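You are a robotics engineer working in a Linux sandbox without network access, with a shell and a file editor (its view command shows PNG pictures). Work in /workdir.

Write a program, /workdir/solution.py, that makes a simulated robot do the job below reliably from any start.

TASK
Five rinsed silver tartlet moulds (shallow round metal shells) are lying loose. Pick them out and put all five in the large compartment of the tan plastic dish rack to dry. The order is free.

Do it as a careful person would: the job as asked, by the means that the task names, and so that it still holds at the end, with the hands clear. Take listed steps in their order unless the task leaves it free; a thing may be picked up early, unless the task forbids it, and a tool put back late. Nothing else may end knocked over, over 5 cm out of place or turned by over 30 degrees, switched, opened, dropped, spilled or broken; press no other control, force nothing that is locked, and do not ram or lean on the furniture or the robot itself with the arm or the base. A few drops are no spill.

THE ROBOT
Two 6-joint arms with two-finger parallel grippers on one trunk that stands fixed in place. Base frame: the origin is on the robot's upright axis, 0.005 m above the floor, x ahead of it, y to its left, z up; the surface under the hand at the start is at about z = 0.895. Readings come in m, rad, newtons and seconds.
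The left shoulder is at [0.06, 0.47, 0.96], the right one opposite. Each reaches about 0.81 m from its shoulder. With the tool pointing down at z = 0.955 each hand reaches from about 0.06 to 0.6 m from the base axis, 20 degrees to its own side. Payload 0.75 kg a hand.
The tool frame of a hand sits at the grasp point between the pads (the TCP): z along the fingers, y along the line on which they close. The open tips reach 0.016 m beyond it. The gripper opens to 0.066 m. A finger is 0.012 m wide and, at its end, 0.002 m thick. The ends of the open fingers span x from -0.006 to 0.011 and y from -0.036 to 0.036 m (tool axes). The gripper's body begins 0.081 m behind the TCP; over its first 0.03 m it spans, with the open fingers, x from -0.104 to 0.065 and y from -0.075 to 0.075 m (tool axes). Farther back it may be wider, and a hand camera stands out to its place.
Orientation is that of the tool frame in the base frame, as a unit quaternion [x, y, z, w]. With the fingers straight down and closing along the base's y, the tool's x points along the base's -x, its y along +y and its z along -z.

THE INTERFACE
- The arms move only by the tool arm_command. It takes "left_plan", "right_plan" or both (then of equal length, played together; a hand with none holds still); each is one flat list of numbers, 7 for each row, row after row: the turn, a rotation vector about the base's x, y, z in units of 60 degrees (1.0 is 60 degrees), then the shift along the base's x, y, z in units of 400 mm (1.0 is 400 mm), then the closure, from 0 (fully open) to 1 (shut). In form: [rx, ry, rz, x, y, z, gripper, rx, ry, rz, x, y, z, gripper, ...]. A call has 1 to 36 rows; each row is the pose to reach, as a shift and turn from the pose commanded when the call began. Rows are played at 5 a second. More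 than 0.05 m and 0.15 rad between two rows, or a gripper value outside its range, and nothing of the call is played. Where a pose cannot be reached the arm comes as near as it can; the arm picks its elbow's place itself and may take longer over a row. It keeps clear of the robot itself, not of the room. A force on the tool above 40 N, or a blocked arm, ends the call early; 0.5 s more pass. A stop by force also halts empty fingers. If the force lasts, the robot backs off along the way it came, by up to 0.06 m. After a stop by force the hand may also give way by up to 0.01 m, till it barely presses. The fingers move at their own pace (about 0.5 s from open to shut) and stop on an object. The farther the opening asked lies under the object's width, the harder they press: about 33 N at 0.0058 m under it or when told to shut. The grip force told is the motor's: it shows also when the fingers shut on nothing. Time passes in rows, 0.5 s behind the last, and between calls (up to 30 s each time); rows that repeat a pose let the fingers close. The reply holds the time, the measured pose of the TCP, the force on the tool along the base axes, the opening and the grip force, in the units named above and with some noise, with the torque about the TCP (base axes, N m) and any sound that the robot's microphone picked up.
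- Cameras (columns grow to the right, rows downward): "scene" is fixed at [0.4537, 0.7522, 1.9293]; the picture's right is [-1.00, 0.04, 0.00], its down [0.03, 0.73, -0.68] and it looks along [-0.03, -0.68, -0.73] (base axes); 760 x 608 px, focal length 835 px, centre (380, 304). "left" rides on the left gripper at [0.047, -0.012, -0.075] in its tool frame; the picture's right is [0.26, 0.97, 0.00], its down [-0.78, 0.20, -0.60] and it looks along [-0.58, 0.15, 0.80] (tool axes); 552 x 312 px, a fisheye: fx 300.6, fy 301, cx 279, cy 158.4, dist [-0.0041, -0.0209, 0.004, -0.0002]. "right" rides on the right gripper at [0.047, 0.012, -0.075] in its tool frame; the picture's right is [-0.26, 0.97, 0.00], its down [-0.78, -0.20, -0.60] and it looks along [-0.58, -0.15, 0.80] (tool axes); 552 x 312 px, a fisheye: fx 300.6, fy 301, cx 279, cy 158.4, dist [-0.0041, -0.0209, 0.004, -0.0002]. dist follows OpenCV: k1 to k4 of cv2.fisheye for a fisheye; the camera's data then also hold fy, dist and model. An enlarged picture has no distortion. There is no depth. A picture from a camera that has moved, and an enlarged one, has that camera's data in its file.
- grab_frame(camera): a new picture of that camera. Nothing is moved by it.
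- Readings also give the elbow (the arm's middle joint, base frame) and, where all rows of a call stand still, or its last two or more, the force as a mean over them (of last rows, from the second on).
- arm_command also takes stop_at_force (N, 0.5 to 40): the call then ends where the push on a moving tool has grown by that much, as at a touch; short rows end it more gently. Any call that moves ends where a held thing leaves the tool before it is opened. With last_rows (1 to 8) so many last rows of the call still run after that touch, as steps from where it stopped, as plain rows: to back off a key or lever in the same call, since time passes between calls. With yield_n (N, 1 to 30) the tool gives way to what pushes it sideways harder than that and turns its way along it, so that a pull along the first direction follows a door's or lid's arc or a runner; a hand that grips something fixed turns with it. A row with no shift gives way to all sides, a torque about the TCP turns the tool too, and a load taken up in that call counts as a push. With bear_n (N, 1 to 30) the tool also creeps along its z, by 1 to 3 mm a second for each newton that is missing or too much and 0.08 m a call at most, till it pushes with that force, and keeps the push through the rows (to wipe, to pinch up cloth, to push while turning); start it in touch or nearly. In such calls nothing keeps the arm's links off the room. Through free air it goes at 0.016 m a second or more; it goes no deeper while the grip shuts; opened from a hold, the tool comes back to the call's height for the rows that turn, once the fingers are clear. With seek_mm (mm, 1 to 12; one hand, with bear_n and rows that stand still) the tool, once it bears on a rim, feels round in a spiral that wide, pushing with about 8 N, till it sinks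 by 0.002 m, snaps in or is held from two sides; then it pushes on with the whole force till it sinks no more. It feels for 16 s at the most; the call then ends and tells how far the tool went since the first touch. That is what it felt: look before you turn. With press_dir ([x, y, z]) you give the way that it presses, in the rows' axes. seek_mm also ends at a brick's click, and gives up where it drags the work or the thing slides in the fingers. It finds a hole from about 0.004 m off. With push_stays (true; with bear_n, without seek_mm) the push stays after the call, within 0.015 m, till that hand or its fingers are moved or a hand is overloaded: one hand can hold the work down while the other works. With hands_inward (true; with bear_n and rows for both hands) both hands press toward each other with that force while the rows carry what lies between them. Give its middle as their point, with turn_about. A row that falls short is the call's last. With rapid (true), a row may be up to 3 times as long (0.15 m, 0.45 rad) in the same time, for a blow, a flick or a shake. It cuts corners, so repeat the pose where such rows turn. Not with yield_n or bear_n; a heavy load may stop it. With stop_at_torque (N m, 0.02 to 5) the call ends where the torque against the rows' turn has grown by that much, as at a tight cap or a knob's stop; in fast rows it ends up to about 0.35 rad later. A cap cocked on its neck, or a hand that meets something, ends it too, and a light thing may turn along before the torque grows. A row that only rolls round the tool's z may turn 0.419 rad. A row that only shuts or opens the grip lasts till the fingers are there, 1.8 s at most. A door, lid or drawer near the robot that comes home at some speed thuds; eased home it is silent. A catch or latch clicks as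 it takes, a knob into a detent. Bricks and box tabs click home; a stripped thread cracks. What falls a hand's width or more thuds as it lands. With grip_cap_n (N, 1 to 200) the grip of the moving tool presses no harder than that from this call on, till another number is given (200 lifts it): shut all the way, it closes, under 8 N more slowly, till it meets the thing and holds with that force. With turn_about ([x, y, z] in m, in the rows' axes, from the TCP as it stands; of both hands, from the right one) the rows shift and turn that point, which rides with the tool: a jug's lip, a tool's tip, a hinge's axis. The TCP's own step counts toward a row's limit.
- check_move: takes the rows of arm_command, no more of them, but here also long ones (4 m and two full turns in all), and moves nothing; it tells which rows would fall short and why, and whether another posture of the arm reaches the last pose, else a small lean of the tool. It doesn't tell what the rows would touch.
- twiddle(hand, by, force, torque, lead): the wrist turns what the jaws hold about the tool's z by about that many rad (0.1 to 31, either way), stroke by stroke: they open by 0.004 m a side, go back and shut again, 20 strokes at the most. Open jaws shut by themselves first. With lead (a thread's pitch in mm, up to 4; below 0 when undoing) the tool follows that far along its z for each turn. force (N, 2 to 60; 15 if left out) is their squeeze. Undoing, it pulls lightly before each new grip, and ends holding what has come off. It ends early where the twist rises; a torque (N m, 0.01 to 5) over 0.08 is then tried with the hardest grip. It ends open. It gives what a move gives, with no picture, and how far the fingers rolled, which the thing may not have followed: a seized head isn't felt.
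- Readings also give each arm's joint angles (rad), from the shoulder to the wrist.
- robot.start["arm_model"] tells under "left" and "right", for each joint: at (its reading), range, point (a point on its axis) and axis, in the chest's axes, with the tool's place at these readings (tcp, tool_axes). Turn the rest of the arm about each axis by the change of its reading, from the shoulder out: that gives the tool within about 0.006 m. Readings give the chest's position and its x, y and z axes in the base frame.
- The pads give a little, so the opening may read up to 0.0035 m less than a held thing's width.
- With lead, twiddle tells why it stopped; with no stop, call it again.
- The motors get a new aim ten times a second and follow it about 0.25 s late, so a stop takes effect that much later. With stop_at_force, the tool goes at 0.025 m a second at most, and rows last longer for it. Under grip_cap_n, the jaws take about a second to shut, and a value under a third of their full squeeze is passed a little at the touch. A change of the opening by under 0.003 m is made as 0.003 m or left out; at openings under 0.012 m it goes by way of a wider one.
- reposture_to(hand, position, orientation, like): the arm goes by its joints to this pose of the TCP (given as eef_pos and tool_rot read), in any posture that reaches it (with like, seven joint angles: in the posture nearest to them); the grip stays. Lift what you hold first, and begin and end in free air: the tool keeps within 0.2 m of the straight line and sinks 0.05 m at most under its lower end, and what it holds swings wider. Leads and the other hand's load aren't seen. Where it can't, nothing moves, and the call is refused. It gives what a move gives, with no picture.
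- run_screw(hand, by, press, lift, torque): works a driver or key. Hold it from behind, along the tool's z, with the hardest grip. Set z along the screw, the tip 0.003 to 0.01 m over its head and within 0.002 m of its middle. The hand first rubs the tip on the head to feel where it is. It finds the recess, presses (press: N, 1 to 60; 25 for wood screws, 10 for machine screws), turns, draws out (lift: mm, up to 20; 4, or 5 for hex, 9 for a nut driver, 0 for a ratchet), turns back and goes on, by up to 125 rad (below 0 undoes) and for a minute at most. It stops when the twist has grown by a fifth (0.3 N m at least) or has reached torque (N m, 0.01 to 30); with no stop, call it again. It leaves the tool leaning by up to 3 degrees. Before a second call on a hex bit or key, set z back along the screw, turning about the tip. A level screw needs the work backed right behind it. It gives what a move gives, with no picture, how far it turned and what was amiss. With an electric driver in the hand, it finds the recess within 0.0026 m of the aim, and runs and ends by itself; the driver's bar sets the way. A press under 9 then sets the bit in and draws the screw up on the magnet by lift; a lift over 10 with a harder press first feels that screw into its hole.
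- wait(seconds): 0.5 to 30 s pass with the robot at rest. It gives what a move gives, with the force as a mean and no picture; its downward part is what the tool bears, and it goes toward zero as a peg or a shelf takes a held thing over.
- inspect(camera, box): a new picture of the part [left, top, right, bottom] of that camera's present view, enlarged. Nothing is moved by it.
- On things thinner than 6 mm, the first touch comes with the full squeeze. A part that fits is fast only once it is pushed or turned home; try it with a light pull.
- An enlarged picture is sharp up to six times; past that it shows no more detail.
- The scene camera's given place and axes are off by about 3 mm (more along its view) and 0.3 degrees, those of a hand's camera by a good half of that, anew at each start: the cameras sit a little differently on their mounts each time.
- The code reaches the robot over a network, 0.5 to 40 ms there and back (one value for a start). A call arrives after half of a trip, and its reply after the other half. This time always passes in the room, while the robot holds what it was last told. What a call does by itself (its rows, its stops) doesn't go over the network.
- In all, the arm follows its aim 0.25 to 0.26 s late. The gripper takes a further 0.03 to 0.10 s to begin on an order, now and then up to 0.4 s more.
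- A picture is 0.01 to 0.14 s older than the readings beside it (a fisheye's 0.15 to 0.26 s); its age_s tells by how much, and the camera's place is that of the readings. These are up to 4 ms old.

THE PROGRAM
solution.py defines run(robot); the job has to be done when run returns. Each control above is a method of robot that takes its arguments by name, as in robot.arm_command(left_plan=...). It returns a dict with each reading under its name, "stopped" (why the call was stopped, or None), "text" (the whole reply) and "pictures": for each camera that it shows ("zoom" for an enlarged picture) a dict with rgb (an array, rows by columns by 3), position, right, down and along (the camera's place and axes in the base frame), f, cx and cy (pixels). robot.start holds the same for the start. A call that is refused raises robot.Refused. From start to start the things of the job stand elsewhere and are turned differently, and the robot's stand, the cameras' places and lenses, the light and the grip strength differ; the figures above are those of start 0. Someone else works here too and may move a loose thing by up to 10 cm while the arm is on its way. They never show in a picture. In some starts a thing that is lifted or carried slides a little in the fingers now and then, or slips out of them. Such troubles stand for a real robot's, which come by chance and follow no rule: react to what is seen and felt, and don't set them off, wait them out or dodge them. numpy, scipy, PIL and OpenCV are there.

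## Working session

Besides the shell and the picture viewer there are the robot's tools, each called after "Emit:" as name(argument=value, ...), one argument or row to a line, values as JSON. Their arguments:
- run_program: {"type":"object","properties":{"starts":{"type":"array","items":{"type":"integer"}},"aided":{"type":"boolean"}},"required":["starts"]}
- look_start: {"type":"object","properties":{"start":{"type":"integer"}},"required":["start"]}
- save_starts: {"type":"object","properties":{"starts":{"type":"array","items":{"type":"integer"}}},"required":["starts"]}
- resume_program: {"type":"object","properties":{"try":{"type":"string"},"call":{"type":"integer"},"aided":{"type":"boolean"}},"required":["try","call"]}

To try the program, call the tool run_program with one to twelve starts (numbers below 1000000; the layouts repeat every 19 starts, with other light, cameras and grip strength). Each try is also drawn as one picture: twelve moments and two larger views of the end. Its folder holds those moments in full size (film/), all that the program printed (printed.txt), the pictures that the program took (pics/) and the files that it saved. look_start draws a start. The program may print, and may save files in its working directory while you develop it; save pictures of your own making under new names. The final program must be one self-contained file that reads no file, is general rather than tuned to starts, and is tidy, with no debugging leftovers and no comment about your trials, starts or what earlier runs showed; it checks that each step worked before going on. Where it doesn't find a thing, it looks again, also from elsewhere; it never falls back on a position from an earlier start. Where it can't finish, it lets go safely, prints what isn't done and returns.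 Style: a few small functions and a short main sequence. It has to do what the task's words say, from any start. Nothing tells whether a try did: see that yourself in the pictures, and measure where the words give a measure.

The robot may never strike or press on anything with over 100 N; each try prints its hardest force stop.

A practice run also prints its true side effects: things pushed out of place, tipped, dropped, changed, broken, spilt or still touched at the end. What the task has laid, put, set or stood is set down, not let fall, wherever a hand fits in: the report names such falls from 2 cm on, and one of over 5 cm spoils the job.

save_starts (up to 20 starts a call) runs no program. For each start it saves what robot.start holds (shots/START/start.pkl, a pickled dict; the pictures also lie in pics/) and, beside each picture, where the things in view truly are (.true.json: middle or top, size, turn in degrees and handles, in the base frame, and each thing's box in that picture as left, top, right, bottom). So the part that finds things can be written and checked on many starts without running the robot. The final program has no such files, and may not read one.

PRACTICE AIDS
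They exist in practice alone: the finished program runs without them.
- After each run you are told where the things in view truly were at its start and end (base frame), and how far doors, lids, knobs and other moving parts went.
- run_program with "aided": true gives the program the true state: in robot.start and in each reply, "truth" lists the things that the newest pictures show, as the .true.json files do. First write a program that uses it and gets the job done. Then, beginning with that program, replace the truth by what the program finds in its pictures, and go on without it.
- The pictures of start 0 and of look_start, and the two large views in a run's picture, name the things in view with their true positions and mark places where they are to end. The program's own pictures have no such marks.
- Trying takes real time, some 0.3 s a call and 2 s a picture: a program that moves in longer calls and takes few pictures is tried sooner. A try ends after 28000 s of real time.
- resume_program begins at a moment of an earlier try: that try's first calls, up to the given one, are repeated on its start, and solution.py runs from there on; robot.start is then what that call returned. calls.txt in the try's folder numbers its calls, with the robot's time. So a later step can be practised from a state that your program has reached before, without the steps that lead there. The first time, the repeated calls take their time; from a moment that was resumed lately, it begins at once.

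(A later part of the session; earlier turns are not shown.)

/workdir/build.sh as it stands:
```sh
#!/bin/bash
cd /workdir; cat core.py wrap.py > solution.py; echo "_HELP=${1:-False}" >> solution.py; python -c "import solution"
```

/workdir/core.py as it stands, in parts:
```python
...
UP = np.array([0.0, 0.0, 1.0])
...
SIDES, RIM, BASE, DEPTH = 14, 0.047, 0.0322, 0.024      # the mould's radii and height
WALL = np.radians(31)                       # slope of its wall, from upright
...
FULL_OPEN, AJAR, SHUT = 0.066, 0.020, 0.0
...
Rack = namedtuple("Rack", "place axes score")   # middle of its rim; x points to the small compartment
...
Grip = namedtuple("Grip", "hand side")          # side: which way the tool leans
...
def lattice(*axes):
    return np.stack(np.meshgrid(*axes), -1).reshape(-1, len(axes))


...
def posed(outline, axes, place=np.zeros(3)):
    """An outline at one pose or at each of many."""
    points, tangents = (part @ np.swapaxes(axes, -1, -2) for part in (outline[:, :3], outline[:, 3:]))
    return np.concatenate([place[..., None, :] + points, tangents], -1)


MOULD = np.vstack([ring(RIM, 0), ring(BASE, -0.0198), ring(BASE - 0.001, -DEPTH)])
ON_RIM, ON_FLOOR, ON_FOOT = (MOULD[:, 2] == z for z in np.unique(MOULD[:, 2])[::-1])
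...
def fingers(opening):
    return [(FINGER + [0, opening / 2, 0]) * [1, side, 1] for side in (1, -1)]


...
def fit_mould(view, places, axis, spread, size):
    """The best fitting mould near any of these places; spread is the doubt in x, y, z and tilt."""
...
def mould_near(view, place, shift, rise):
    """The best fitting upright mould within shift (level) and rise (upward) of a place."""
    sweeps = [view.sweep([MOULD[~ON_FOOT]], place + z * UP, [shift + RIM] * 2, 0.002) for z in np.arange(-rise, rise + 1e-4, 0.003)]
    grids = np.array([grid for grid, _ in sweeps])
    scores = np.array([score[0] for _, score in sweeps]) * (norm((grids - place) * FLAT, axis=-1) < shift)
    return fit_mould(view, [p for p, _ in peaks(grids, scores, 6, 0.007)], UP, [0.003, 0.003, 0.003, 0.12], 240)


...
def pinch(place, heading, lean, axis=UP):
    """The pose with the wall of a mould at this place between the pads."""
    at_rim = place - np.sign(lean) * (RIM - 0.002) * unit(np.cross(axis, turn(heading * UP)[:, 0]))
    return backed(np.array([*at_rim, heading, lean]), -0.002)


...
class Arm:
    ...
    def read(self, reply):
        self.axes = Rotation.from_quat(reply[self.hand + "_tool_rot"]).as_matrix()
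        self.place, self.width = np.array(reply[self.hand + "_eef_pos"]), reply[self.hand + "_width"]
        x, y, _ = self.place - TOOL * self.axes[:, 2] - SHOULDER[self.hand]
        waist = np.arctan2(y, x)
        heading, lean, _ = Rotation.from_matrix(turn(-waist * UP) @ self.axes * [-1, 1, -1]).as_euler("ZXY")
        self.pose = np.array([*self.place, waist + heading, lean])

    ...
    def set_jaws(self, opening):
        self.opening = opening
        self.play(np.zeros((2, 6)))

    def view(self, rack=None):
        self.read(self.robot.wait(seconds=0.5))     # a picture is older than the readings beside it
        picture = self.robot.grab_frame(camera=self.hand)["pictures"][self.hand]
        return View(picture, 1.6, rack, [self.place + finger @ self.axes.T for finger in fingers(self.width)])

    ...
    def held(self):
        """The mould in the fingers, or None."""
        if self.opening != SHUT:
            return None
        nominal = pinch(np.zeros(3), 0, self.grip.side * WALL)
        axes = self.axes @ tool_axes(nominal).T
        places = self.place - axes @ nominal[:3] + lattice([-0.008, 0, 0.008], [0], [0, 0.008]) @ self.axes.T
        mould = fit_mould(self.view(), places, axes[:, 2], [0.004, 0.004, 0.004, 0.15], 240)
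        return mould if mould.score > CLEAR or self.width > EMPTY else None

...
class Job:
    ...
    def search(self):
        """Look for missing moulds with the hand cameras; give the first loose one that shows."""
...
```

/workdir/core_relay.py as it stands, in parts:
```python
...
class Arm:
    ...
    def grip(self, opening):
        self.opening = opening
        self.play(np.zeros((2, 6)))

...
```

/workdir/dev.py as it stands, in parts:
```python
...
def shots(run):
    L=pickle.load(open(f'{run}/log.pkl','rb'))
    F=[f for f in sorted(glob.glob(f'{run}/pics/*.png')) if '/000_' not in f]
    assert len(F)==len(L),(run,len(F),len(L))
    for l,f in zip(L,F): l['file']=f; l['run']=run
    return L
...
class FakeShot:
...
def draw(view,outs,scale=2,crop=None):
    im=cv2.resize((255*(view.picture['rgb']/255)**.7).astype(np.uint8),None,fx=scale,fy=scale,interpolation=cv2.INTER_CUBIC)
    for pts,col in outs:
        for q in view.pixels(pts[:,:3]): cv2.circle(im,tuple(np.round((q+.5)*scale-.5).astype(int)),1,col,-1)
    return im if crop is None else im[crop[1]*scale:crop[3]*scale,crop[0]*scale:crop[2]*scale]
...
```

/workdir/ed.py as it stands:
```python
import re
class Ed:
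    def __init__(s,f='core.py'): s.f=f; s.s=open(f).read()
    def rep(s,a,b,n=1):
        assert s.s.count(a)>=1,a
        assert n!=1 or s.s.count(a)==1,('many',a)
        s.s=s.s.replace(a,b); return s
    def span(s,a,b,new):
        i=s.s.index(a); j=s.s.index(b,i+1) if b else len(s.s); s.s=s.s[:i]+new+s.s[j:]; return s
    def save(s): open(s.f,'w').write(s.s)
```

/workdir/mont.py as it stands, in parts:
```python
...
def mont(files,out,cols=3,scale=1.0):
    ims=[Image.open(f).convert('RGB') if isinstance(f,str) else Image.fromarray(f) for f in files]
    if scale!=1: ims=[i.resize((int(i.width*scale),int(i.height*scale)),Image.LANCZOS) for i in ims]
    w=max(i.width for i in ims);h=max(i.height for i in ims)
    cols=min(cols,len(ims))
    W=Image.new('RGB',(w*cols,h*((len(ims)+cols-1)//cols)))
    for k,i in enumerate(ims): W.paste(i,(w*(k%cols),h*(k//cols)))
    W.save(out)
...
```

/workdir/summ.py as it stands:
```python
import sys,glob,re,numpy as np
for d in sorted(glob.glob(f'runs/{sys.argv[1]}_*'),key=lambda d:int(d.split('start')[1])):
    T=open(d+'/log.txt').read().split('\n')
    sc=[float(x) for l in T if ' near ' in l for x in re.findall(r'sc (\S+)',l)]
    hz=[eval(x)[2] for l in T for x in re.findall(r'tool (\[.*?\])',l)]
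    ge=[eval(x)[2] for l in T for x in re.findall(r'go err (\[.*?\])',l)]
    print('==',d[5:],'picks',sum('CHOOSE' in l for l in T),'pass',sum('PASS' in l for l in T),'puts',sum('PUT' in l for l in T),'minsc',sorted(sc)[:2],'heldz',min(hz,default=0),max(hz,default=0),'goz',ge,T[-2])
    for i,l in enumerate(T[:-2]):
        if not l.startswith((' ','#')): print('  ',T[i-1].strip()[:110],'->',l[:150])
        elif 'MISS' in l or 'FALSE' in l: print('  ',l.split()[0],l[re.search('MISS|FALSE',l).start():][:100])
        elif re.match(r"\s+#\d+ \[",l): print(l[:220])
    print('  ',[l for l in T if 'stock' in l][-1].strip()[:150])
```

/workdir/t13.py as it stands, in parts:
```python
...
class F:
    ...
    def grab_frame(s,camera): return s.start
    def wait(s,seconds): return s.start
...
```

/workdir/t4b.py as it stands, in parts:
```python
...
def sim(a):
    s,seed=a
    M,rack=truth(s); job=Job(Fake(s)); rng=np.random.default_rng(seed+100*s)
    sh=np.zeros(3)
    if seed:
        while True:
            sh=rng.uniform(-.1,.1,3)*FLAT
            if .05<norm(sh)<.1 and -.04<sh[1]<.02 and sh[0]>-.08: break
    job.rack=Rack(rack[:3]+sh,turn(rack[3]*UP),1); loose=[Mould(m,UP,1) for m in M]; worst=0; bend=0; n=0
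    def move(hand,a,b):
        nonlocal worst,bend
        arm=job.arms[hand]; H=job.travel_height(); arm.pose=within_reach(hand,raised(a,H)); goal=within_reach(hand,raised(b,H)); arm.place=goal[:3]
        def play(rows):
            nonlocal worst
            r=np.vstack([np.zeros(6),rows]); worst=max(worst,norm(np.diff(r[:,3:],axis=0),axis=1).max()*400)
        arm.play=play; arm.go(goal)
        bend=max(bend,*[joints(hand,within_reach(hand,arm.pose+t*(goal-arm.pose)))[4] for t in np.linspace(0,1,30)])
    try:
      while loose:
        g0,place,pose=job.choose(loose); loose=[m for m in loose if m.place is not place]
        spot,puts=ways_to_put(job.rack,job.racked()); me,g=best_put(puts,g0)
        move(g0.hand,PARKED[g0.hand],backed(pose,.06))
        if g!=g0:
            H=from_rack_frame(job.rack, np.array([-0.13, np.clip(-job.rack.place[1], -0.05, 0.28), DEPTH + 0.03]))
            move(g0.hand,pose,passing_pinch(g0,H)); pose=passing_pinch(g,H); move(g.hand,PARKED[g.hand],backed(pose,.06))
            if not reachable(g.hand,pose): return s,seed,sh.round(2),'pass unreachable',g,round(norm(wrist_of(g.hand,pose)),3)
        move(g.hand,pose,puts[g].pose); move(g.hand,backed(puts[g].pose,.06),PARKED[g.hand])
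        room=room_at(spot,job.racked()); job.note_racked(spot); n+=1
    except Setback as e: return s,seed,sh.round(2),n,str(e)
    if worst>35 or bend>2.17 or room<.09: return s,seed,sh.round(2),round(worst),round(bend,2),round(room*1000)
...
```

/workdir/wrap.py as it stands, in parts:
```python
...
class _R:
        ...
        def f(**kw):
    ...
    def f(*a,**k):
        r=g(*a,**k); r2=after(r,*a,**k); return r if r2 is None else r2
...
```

```bash
cd /workdir && python summ.py 017
```

```text
== 017_start103 picks 5 pass 4 puts 5 minsc [0.54, 0.56] heldz 15 35 goz [-5] maxF 30
   #237 stock loose [] stowed [[14, -97], [-118, -95], [18, 48], [-48, -23], [-118, 48]]
== 017_start104 picks 5 pass 3 puts 5 minsc [0.58, 0.59] heldz 18 23 goz [-5] maxF 30
   #216 stock loose [] stowed [[-121, -90], [-55, -16], [16, -95], [14, 49], [-118, 53]]
== 017_start105 picks 5 pass 4 puts 5 minsc [0.64, 0.64] heldz 16 32 goz [6] maxF 31
   #233 stock loose [] stowed [[-121, 45], [-118, -89], [16, -92], [18, 45], [-52, -17]]
== 017_start106 picks 8 pass 1 puts 5 minsc [0.4, 0.51] heldz 17 41 goz [] maxF 25
   #44 near [410, -15, 916] sc 0.69 tilt 5 -> the right hand shut on nothing
   #150 near [578, -10, 916] sc 0.65 tilt 6 -> the right hand shut on nothing
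   #165 near [590, 2, 916] sc 0.67 tilt 6 -> the right hand shut on nothing
   #224 stock loose [] stowed [[-121, -87], [-113, 19], [18, -96], [18, 49], [-110, 98]]
== 017_start107 picks 5 pass 3 puts 5 minsc [0.55, 0.6] heldz 16 35 goz [] maxF 33
   #211 stock loose [] stowed [[16, -100], [-115, 48], [-118, -101], [-51, -28], [20, 39]]
== 017_start108 picks 6 pass 4 puts 5 minsc [0.23, 0.56] heldz 16 24 goz [4, 7, 4] maxF 30
   #91 near [552, 140, 945] sc 0.23 tilt 5 -> the left hand does not find the mould
   #245 stock loose [] stowed [[-49, -26], [-117, -98], [16, -99], [15, 45], [-117, 43]]
== 017_start109 picks 5 pass 5 puts 5 minsc [0.49, 0.53] heldz 16 39 goz [8, 3] maxF 30
   #62 go err [0, 0, 8] 0.008 -> the right hand shut on nothing
   #254 stock loose [] stowed [[19, -101], [-124, -100], [-51, -32], [-121, 39], [18, 42]]
== 017_start110 picks 5 pass 4 puts 5 minsc [0.5, 0.51] heldz 11 34 goz [3] maxF 31
   #243 stock loose [] stowed [[-48, -24], [18, -98], [19, 41], [-118, -99], [-119, 40]]
== 017_start111 picks 6 pass 5 puts 5 minsc [0.61, 0.62] heldz 15 36 goz [4] maxF 32
   #15 near [353, 220, 929] sc 0.63 tilt 7 -> the left hand shut on nothing
   #266 stock loose [] stowed [[-123, -102], [14, -105], [-119, 36], [-54, -39], [15, 42]]
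== 017_start112 picks 5 pass 4 puts 5 minsc [0.5, 0.55] heldz 14 28 goz [] maxF 31
   #231 stock loose [] stowed [[-119, -99], [-52, -25], [18, 47], [15, -98], [-117, 49]]
== 017_start113 picks 5 pass 4 puts 5 minsc [0.56, 0.59] heldz 16 37 goz [7, 10] maxF 32
   #235 stock loose [] stowed [[-119, 50], [19, 46], [-41, -20], [-119, -97], [17, -100]]
== 017_start114 picks 5 pass 4 puts 5 minsc [0.55, 0.55] heldz 15 37 goz [] maxF 32
   #230 stock loose [] stowed [[15, -100], [-124, -100], [19, 42], [-54, -32], [-120, 47]]
```

```bash
cd /workdir && grep -v -e ' rack \[' runs/017_start106/log.txt | cut -c1-140 | sed -n '1,200p' | grep -v 'stock' | head -70; for d in runs/017_*; do echo $d $(grep -o ' w 0.*' $d/log.txt | sort -u | sed 's/ w 0.00//' | tr '\n' ' '); done; ls runs/017_start106; sed -n '44,50p' runs/017_start106/calls.txt | cut -c1-250
```

```text
#8 CHOOSE right [367, -89, 924] [101. -31.]
   #12 near [367, -87, 929] sc 0.69 tilt 5
   #15 near [366, -86, 928] sc 0.67 tilt 4
   #21 held [360, -89, 1037] sc 0.68 tilt 4 tool [3, -31, 17] w 0.0016
#22 PUT right [17, -100, -14] [ 72. -31.]
   #27 held [504, -458, 1021] sc 0.71 tilt 3 tool [4, -31, 17] w 0.0016
   #27 reading_error [1, 0, 0] [0.37 0.24 1.   0.54]
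   #33 near [513, -462, 967] sc 0.64 tilt 3
#37 CHOOSE right [416, -10, 928] [142. -31.]
   #41 near [414, -18, 917] sc 0.70 tilt 5
   #44 near [410, -15, 916] sc 0.69 tilt 5
the right hand shut on nothing
#52 CHOOSE right [457, -110, 928] [ 82. -31.]
   #56 near [460, -111, 931] sc 0.67 tilt 4
   #59 near [459, -109, 928] sc 0.62 tilt 5
   #65 held [458, -107, 1034] sc 0.60 tilt 4 tool [2, -33, 23] w 0.0035
#66 PUT right [-118, 44, -14] [-154.  -31.]
   #72 held [376, -324, 1020] sc 0.56 tilt 3 tool [2, -32, 20] w 0.0035
   #72 reading_error [0, 2, -2] [0.4  0.25 1.   0.57]
   #78 near [392, -313, 980] sc 0.40 tilt 3
#83 CHOOSE right [433, -4, 928] [141. -31.]
   #87 near [430, -11, 917] sc 0.73 tilt 5
   #90 near [426, -8, 916] sc 0.72 tilt 5
   #97 held [431, -4, 1033] sc 0.61 tilt 2 tool [4, -38, 26] w 0.0016
#98 PUT right [-118, -100, -14] [-39. -25.]
   #103 held [378, -456, 1016] sc 0.62 tilt 7 tool [4, -32, 20] w 0.0016
   #103 reading_error [0, 0, 0] [ 0.31 -0.02  1.    0.46]
   #109 near [379, -467, 967] sc 0.66 tilt 3
#113 CHOOSE right [559, -121, 928] [ 75. -37.]
   #117 near [562, -118, 932] sc 0.66 tilt 7
   #120 near [560, -117, 931] sc 0.64 tilt 6
   #126 held [555, -116, 1039] sc 0.53 tilt 7 tool [-2, -32, 20] w 0.0023
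#127 PUT right [17, 44, -14] [109. -31.]
   #133 held [496, -315, 1021] sc 0.79 tilt 5 tool [-2, -32, 19] w 0.0023
   #133 reading_error [-5, 1, -1] [0.45 0.21 1.   0.66]
   #139 near [501, -319, 958] sc 0.71 tilt 3
#143 CHOOSE right [589, -11, 928] [131. -43.]
   #147 near [580, -13, 916] sc 0.74 tilt 6
   #150 near [578, -10, 916] sc 0.65 tilt 6
the right hand shut on nothing
#158 CHOOSE right [601, 1, 928] [131. -43.]
   #162 near [593, -2, 916] sc 0.72 tilt 6
   #165 near [590, 2, 916] sc 0.67 tilt 6
the right hand shut on nothing
#173 CHOOSE left [616, 14, 928] [-129.   43.]
   #177 near [614, 15, 912] sc 0.70 tilt 4
   #180 near [614, 14, 911] sc 0.67 tilt 3
   #186 held [604, 21, 1045] sc 0.66 tilt 13 tool [0, 34, 21] w 0.0016
#187 PASS left Grip(hand='right', side=-1)
   #191 held [346, -81, 1035] sc 0.71 tilt 1 tool [1, 34, 20] w 0.0016
   #195 near [346, -98, 1032] sc 0.51 tilt 8
   #198 near [342, -96, 1030] sc 0.54 tilt 8
   #206 held [344, -79, 1019] sc 0.64 tilt 3 tool [-1, -46, 41] w 0.0016
#207 PUT right [-118, 5, -14] [-120.  -31.]
   #213 held [375, -363, 1021] sc 0.58 tilt 4 tool [-1, -32, 19] w 0.0016
   #213 reading_error [6, 0, -1] [0.35 0.22 1.   0.5 ]
   #219 near [375, -363, 953] sc 0.72 tilt 4
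maxF 25
runs/017_start103 19 21 4 42 61
runs/017_start104 17 26 36 4
runs/017_start105 18 39 42
runs/017_start106 16 23 35
runs/017_start107 19 26 33 41
runs/017_start108 2 27 31 34 41 44
runs/017_start109 17 2 26 32 35
runs/017_start110 16 23 27 32 36 41
runs/017_start111 16 2 27 34 4
runs/017_start112 17 25 27 34 36 38 39
runs/017_start113 18 22 35 37 42
runs/017_start114 17 25 36 4 42
calls.txt
film
film.png
log.pkl
log.txt
pics
printed.txt
solution.py
44 84.1 s grab_frame
45 87.7 s arm_command
46 88.4 s arm_command
47 89.5 s arm_command
48 90.7 s arm_command
49 92.2 s arm_command
50 94.3 s arm_command
```

```bash
cd /workdir && cat > t16.py <<'E'
from dev import *; import core; from core import *; from mont import mont
import sys,re
ims=[]
for a in sys.argv[1:]:
    run,ns=a.split(':'); L=shots('runs/'+run); T=open(f'runs/{run}/log.txt').read()
    for l in L:
        if l['n'] not in map(int,ns.split(',')): continue
        arm=Arm(FakeShot(l),l['cam']); v=arm.view(); p=np.array(eval(re.search(rf"#{l['n']} (?:near|held) (\[.*?\])",T)[1]))/1000
        m=fit_mould(v,[p],UP,[.002,.002,.002,.15],240)
        print(run,l['n'],np.round(core.LAST[1:],2),'tcp',(arm.place*1000).round(),np.degrees(arm.pose[3:]).round(),'w',arm.width,'axis',m.axis.round(2))
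        ims.append(draw(v,[(posed(MOULD[~ON_FOOT],core.LAST[0],m.place),(255,0,0))]+[(arm.place+f@arm.axes.T,(0,255,0)) for f in fingers(arm.width)],2,(130,0,420,210)))
mont(ims,'pics/v.png',3)
E
python t16.py 017_start106:44,90,150,59,78 017_start111:15; head -8 runs/017_start111/log.txt | cut -c1-170;  grep stock runs/017_start111/log.txt | head -2 | cut -c1-170; grep -B7 -A7 'shut on' runs/017_start109/log.txt | cut -c1-150
```

```text
017_start106 44 [ 0.69  0.51  0.77  0.48 34.1 ] tcp [377. -66. 940.] [142. -31.] w 0.0199 axis [-0.07  0.06  1.  ]
017_start106 59 [ 0.62  0.56  0.77  0.54 31.98] tcp [ 401. -106.  950.] [ 82. -31.] w 0.0199 axis [-0.07  0.06  1.  ]
017_start106 78 [0.4  0.24 0.51 0.45 6.48] tcp [ 397. -368.  998.] [-155.  -32.] w 0.0199 axis [0.01 0.05 1.  ]
017_start106 90 [ 0.72  0.51  0.77  0.48 35.9 ] tcp [392. -59. 940.] [141. -31.] w 0.0199 axis [-0.06  0.05  1.  ]
017_start106 150 [ 0.74  0.41  0.81  0.45 31.46] tcp [531. -55. 936.] [132. -43.] w 0.0195 axis [-0.07  0.08  0.99]
017_start111 15 [ 0.63  0.68  0.79  0.45 38.24] tcp [310. 263. 952.] [-129.   31.] w 0.0203 axis [-0.08 -0.1   0.99]
   #7 rack [483, -103, 978] 0.64
   #8 rack [487, -102, 978] 0.75
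   #8 stock loose [(325, 142, 0.73), (419, 136, 0.63), (467, 232, 0.62), (362, 227, 0.58), (616, 165, 0.51)] stowed []
#8 CHOOSE left [362, 227, 924] [-129.   31.]
   #12 near [356, 224, 928] sc 0.65 tilt 6
   #15 near [353, 220, 929] sc 0.63 tilt 7
the left hand shut on nothing
   #22 rack [487, -102, 978] 0.75
   #8 stock loose [(325, 142, 0.73), (419, 136, 0.63), (467, 232, 0.62), (362, 227, 0.58), (616, 165, 0.51)] stowed []
   #22 stock loose [(324, 139, 0.69), (374, 218, 0.55), (419, 136, 0.61), (471, 232, 0.61), (616, 165, 0.53)] stowed []
   #50 held [449, 160, 1042] sc 0.63 tilt 1 tool [-3, 35, 22] w 0.0032
   #51 rack [556, -160, 989] 0.86
#51 PASS left Grip(hand='right', side=-1)
   #54 held [435, 14, 1044] sc 0.67 tilt 2 tool [-2, 35, 18] w 0.0032
   #58 near [431, 4, 1037] sc 0.55 tilt 2
   #61 near [429, 3, 1038] sc 0.59 tilt 2
   #62 go err [0, 0, 8] 0.008
the right hand shut on nothing
   #67 held [435, 15, 1044] sc 0.63 tilt 3 tool [-2, 35, 18] w 0.0032
   #71 rack [556, -160, 989] 0.70
#71 PASS left Grip(hand='right', side=-1)
   #74 held [435, 11, 1046] sc 0.63 tilt 2 tool [-2, 35, 19] w 0.0032
   #78 near [431, 1, 1041] sc 0.57 tilt 3
   #81 near [431, 2, 1040] sc 0.55 tilt 2
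   #89 held [435, 7, 1033] sc 0.70 tilt 4 tool [6, -40, 27] w 0.0017
```

View /workdir/pics/v.png

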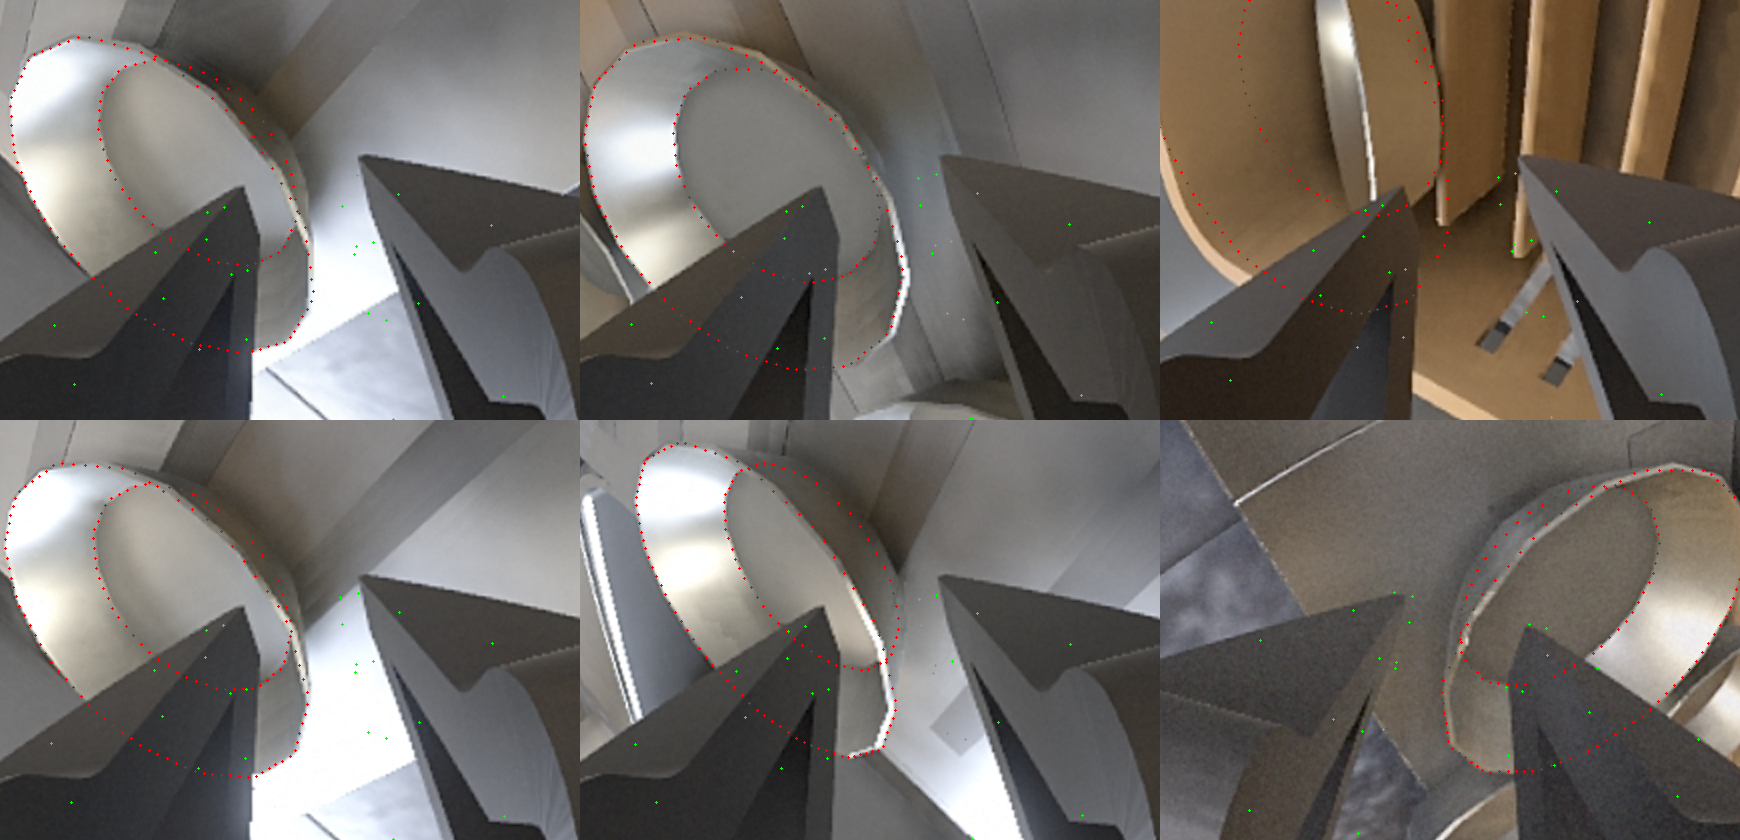

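```bash
cd /workdir && cat > solution.py <<'E'
import numpy as np
def run(robot):
    def show(r,t):
        h=H; print(t,r[h+'_eef_pos'],r[h+'_ft_force'],r[h+'_width'],r[h+'_gripper_force'])
    def look():
        robot.wait(seconds=.5); g=robot.grab_frame(camera=H)
        p=np.array(robot.start[H+'_eef_pos'])
        print('   ',[(t['centre'],t['tilt']) for t in g['truth'] if t['name']=='tartlet mould' and np.linalg.norm(p-t['centre'])<.075])
    H=min(('left','right'),key=lambda h:robot.start[h+'_eef_pos'][2])
    show(robot.start,'landed'); look()
    for w in (.012,0):
        show(robot.arm_command(**{H+'_plan':[0,0,0,0,0,0,1-w/.066]*2}),w); look()
E
sed -n '15,19p' runs/017_start111/calls.txt
```

```text
15 31.5 s grab_frame
16 35.3 s arm_command
17 36.5 s arm_command
18 37.6 s arm_command
19 39.1 s arm_command
```

Emit:
resume_program(
  try="017_start106",
  call=46,
  aided=true,
)

```text
start 106: the program ran to its end; ended at 94 s after 8 calls; force stops 0; side effects: none; picture: runs/018_start106/film.png
truly, at the start (base frame, m): tartlet mould middle [0.366, -0.093, 0.911], turned -99.0 degrees; dish rack top [0.453, -0.367, 0.904], turned -87.0 degrees; tartlet mould middle [0.418, -0.017, 0.911], turned -97.0 degrees; tartlet mould middle [0.457, -0.117, 0.911], turned -96.0 degrees; tartlet mould middle [0.589, -0.017, 0.911], turned 169.0 degrees; tartlet mould middle [0.561, -0.127, 0.911], turned -97.0 degrees; dish rack middle [0.493, -0.364, 0.939], turned -87.0 degrees; washing-up liquid cap middle [0.648, 0.585, 1.079], turned -107.0 degrees; scouring pad middle [0.603, -0.263, 0.961], turned -87.0 degrees; washing-up liquid bottle middle [0.648, 0.585, 0.983], turned -107.0 degrees; steel beaker middle [0.612, -0.378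, 0.956], turned -87.0 degrees; dishwasher power button middle [0.285, -0.165, 0.719], slid to -0.0 (shut 0.0, open 0.003)
truly, at the end (base frame, m): tartlet mould middle [0.516, -0.463, 0.951], turned -138.0 degrees; dish rack top [0.453, -0.367, 0.904], turned -87.0 degrees; tartlet mould middle [0.426, 0.0, 0.911], turned -96.0 degrees; tartlet mould middle [0.457, -0.117, 0.911], turned -96.0 degrees; tartlet mould middle [0.589, -0.017, 0.911], turned 169.0 degrees; tartlet mould middle [0.561, -0.127, 0.911], turned -97.0 degrees; dishwasher power button middle [0.285, -0.165, 0.719], slid to -0.0 (shut 0.0, open 0.003); scouring pad middle [0.603, -0.263, 0.961], turned -87.0 degrees; dish rack middle [0.493, -0.364, 0.939], turned -87.0 degrees; steel beaker middle [0.612, -0.378, 0.956], turned -87.0 degrees; sink plug middle [0.792, -0.083, 0.914], turned -97.0 degrees; tap spout middle [0.737, 0.148, 0.989], turned to 0.0 degrees (shut -20.0, open 75.0); tap lever middle [0.793, 0.031, 1.005], turned to -0.0 degrees (shut 0.0, open 28.0)
truly, parts that move: dishwasher power button slides from 0 (shut) to 3 (open) mm: -0 at the start, -0 to -0 on the way, -0 at the end; microwave door turns from 0 (shut) to 100 (open) degrees: 0 at the start, 0 to 0 on the way, 0 at the end; tap spout turns from -20 (shut) to 75 (open) degrees: 0 at the start, 0 to 0 on the way, 0 at the end; tap lever turns from 0 (shut) to 28 (open) degrees: -0 at the start, -0 to -0 on the way, -0 at the end
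landed [0.3842, -0.0491, 0.9184] [-8.0, -13.4, -2.0] 0.0199 0.1
    [([0.423, -0.007, 0.929], 37)]
0.012 [0.3845, -0.0485, 0.9196] [-3.2, -4.4, 2.5] 0.0117 0.0
    [([0.426, 0.0, 0.911], 0)]
0 [0.384, -0.048, 0.9196] [-7.2, -8.7, -0.1] 0.0 25.9
    [([0.426, 0.0, 0.911], 0)]
```

```bash
cd /workdir && ./build.sh && python - <<'E'
from dev import *; from mont import mont
F=[f for f in sorted(glob.glob('runs/018_start106/pics/*right.png'))][-3:]; print(F)
mont([np.array(Image.open(f).convert('RGB')) for f in F],'pics/v.png',3)
E
```

```text
['runs/018_start106/pics/062_right.png', 'runs/018_start106/pics/065_right.png', 'runs/018_start106/pics/069_right.png']
```

View /workdir/pics/v.png

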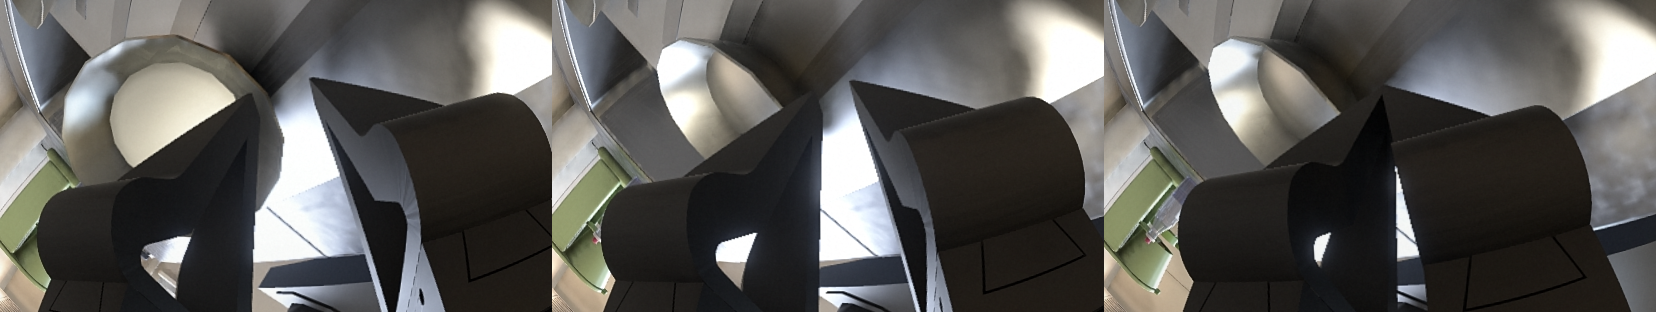

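```bash
cd /workdir && python t16.py 017_start106:198,206,213
```

```text
017_start106 198 [ 0.55  0.5   0.81  0.5  30.78] tcp [ 325. -154. 1062.] [160. -31.] w 0.0199 axis [-0.09  0.12  0.99]
017_start106 206 [ 0.64  0.49  0.58  0.41 29.19] tcp [ 325. -136. 1030.] [160. -31.] w 0.0016 axis [-0.03 -0.03  1.  ]
017_start106 213 [ 0.62  0.81  0.5   0.36 27.13] tcp [ 407. -381. 1021.] [-120.  -31.] w 0.0016 axis [-0.04 -0.09  1.  ]
```

View /workdir/pics/v.png

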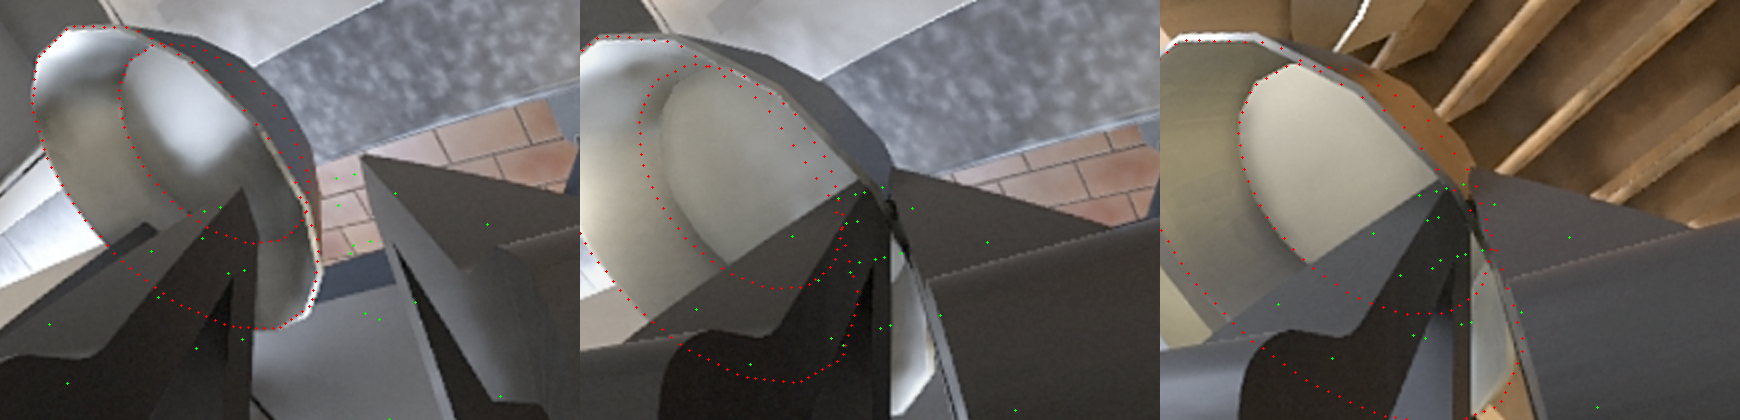

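```bash
cd /workdir && python - <<'E'
from ed import Ed
e=Ed()
e.rep('''        return (support - 0.25 * shown).sum(-1) - 4''','''        nearness = norm(places[0] - view.eye) / norm(v[:, :3] - view.eye, axis=1)
        return (support - 0.25 * shown).sum(-1) * nearness ** POW - 4''')
e.rep('COUNT = 5\n','COUNT = 5\nPOW = 1\n')
e.save()
E
cat > ev4.py <<'E'
from dev import *; import core; from core import *
import re
from multiprocessing import Pool
cv2.setNumThreads(1)
def one(run):
    L=shots(run); out=[]; T=open(run+'/log.txt').read()
    for l in L:
        m=re.search(rf"#{l['n']} held .* tool (\[.*?\])",T)
        if not m or (eval(m[1])[2]<24 and l['n']%3): continue
        o=[]
        for core.POW in (0,1,2):
            arm=Arm(FakeShot(l),l['cam']); arm.opening=SHUT; arm.grip=Grip(l['cam'],np.sign(arm.pose[4])); m=arm.held(); t=(m.place-arm.place)@arm.axes
            o.append([abs(t[1])*1000,t[2]*1000,m.score])
        out.append(o)
    return out
if __name__=='__main__':
    R=np.array(sum(Pool(2).map(one,sorted(glob.glob('runs/017_*'))),[])); print(len(R))
    for k in range(3): print(k,np.percentile(R[:,k,1],[0,2,10,50,75,90,95,98,100]).round(),R[:,k,0].std().round(1),R[:,k,2].mean().round(3),R[:,k,2].min().round(2))
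E
time OMP_NUM_THREADS=1 python ev4.py
```

```text
108
0 [10. 15. 17. 20. 24. 33. 37. 38. 39.] 3.9 0.683 0.49
1 [10. 15. 16. 19. 22. 26. 32. 36. 39.] 2.9 0.687 0.37
2 [10. 14. 16. 19. 20. 22. 24. 28. 36.] 1.9 0.686 0.37
real	3m2.012s
user	5m55.719s
sys	0m0.525s
```

```bash
cd /workdir && sed -i 's/(0,1,2):/(2,3,4):/' ev4.py && OMP_NUM_THREADS=1 python ev4.py; cat > ev5.py <<'E'
from dev import *; import core; from core import *
import re
from multiprocessing import Pool
cv2.setNumThreads(1)
def one(run):
    L=shots(run); T=open(run+'/log.txt').read(); out=[]; rng=np.random.default_rng(0); rack=None
    for l in L:
        if 'rack' in l: rack=Rack(*l['rack'])
        m=re.search(rf"#{l['n']} near (\[.*?\]) sc (\S+) .* err (\[.*?\])",T)
        if not m or norm(eval(m[3]))>30 or (l['n']%3 and float(m[2])>.58): continue
        arm=Arm(FakeShot(l),l['cam']); v=arm.view(rack); p=np.array(eval(m[1]))/1000; e=np.array(eval(m[3]))/1000; o=[]
        q=p+rng.uniform(-.008,.008,3)
        for core.POW in (2,3):
            f=mould_near(v,q,.025,.018); o.append([norm(f.place-p)*1000,(norm(f.place-p+e)-norm(e))*1000,f.score-float(m[2])])
        out.append(o)
    return out
if __name__=='__main__':
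    R=np.array(sum(Pool(2).map(one,sorted(glob.glob('runs/01[34]_*'))),[])); print(len(R))
    for k in range(2): i=np.argsort(-R[:,k,0])[:6]; print(k,R[i,k].round(2).T,R[:,k].mean(0))
E
time OMP_NUM_THREADS=1 python ev5.py
```

```text
108
0 [10. 14. 16. 19. 20. 22. 24. 28. 36.] 1.9 0.686 0.37
1 [ 9. 11. 15. 18. 19. 22. 23. 25. 35.] 1.7 0.686 0.45
2 [ 6.  9. 12. 17. 19. 21. 22. 24. 25.] 1.7 0.683 0.46
105
0 [[ 13.35  12.21  11.97  11.53  11.14  10.26]
 [-11.91   6.34   4.62  10.38   9.49   8.71]
 [  0.14  -0.    -0.11   0.01  -0.1    0.09]] [2.3863 0.7963 0.0036]
1 [[ 31.6   15.44  14.34  13.4   13.1   13.03]
 [ 29.86   8.19   7.42   7.93 -11.75   5.28]
 [ -0.01  -0.11   0.     0.01   0.15  -0.07]] [3.4898 1.5194 0.002 ]
real	3m0.550s
user	5m48.520s
sys	0m6.238s
```

```bash
cd /workdir && sed -i 's/\[0\], \[0, 0.008\]) @ self.axes.T/[0], [0]) @ self.axes.T/' core.py && sed -i 's/(2,3,4):/(0,1,2):/' ev4.py && OMP_NUM_THREADS=1 python ev4.py; sed -i 's/in (2,3):/in (0,1):/' ev5.py;  OMP_NUM_THREADS=1 python ev5.py
```

```text
108
0 [13. 15. 17. 20. 23. 26. 31. 33. 33.] 2.7 0.688 0.5
1 [11. 15. 16. 19. 21. 23. 24. 30. 32.] 2.0 0.688 0.37
2 [11. 13. 16. 19. 20. 22. 24. 25. 32.] 1.8 0.687 0.37
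105
0 [[ 15.18   7.21   3.35   3.03   2.46   2.44]
 [-12.9    1.77   0.34   0.68  -1.92   0.82]
 [  0.14  -0.04   0.08  -0.03   0.02   0.05]] [ 0.8267 -0.1008  0.0043]
1 [[ 14.52   8.43   8.09   7.42   6.27   5.77]
 [-12.64   1.51   0.34   2.76   5.97   4.99]
 [  0.15   0.02   0.07   0.    -0.07   0.  ]] [1.2017 0.127  0.0036]
```

```bash
cd /workdir && python - <<'E'
from ed import Ed
e=Ed()
e.rep('POW = 1\n','')
e.rep('nearness ** POW','nearness ** pull')
e.rep('''def fit_mould(view, places, axis, spread, size):
    """The best fitting mould near any of these places; spread is the doubt in x, y, z and tilt."""''','''def fit_mould(view, places, axis, spread, size, pull=0):
    """The best fitting mould near any of these places.

    spread is the doubt in x, y, z and tilt; pull favours fits that lie nearer to the camera.
    """''')
e.rep('''        places = self.place - axes @ nominal[:3] + lattice([-0.008, 0, 0.008], [0], [0]) @ self.axes.T
        mould = fit_mould(self.view(), places, axes[:, 2], [0.004, 0.004, 0.004, 0.15], 240)''','''        places = self.place - axes @ nominal[:3] + np.outer([0, -0.01, 0.01], self.axes[:, 0])
        mould = fit_mould(view, places, axes[:, 2], [0.004, 0.004, 0.004, 0.15], 240, pull=2)''')
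e.rep('''        nominal = pinch(np.zeros(3), 0, self.grip.side * WALL)
''','''        view, nominal = self.view(), pinch(np.zeros(3), 0, self.grip.side * WALL)
''')
e.rep('0.066, 0.020, 0.0','0.066, 0.028, 0.0')
e.rep('(RIM - 0.002) * unit','(RIM - 0.004) * unit')
e.rep('np.linspace(0.044, -0.100, 49)','np.linspace(0.038, -0.100, 47)')
e.save()
E
sed -i 's/^            move(g0.hand,pose,passing/            H[0]=min(H[0],.47); move(g0.hand,pose,passing/' t4b.py; OMP_NUM_THREADS=1 python t4b.py; python t4.py; ./build.sh
```

```text
2 1 [ 0.1   0.01 -0.  ] 25 1.7 86
6 1 [ 0.1 -0.  -0. ] 27 1.7 78
9 1 [ 0.07  0.02 -0.  ] 26 1.7 67
6 2 [0.09 0.   0.  ] 28 1.7 78
15 2 [0.08 0.   0.  ] 27 1.7 88
0  r-37>r-31 l31>r-25 l31>r-31/18 l31>r-25/14 l37>r-31/5 95 [] 3
1  l31>r-31 l31>r-25 l31>l31/5 l31>r-31 l31>r-31/9 95 [] 
2  l31>r-31 l31>r-25 l31>r-31/15 l31>r-25/13 l31>r-31/4 95 [] 
3  r-31>r-31 l31>r-25 l31>r-25/13 l31>r-31 l31>r-31/8 95 [] 
4  l31>r-31 l31>r-31 l31>r-25/13 l31>r-31 l31>r-31/6 95 [] 
5  l31>r-31 l31>r-25 l31>r31 l31>r-31 l31>r-31/6 95 [] 
6  l31>r-37 l31>r-19/2!573 l31>r-31/11 l31>r-31/0 l47!575>r-31/8 93 [] 
7  r-31>r-31 r-31>r-31 r-31>r-31 r-31>r-31 r-31>r-31/7 95 [] 
8  r-37>r-31 l31>r-31 l31>r-31 l31>r31 l31>r-31/5 95 [] 
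9  l31>r-31 l31>r-37 l31>r19/1!566 l31>r-37/18 l31>r-31/6 95 [] 
10  r-31>r-31 l31>r-25/13 l31>r-31/18 l31>r-25/13 l47>r-31/7 95 [] 
11  r-31>r-31 r-31>r-31 r-31>r-31 r-37>r-31 r-43>r-31/7 95 [] 
12  r-31>r-31 l31>r-25/14 l31>r-31 l31>r-25/15 l31>r-31/10 95 [] 
13  r-31>r-31 l31>r-31 l31>r-31 l31>r31 l47>r-31/7 95 [] 
14  l31>r-31 l31>r-25 l31>r-31 l31>r31/19 l31>r-31/5 95 [] 
15  r-31>r-25/18 l31>r-31/19 l31>r-31/7!562 l31>r-31 l47!566>r-31/3 95 [] 
16  r-31>r-31 l31>r-31 l31>r-25 l31>r-31 l47>r-31/7 95 [] 
17  r-31>r-31 l31>r-31 l31>r-31 l31>r31 l43>r-31/3 95 [] 
18  l31>r31 l31>r-31 l31>r-31/9 l31>r-31 l31>r-31/5 95 [] 
```

```bash
cd /workdir && python - <<'E'
from ed import Ed
e=Ed()
e.rep('FULL_OPEN, AJAR, SHUT = 0.066, 0.028, 0.0','FULL_OPEN, OPEN, AJAR, SHUT = 0.066, 0.028, 0.020, 0.0')
e.rep('''        if self.opening == SHUT:
            self.set_jaws(AJAR)''','''        if self.opening == SHUT:
            self.set_jaws(OPEN)''')
e.rep('*fingers(AJAR)','*fingers(OPEN)')
e.rep('arm.opening, arm.grip = AJAR, grip','arm.opening, arm.grip = OPEN, grip')
e.rep('''            arm.set_jaws(AJAR)
            raise''','''            arm.set_jaws(OPEN)
            raise''')
e.save()
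E
./build.sh
```

```text
(no output)
```

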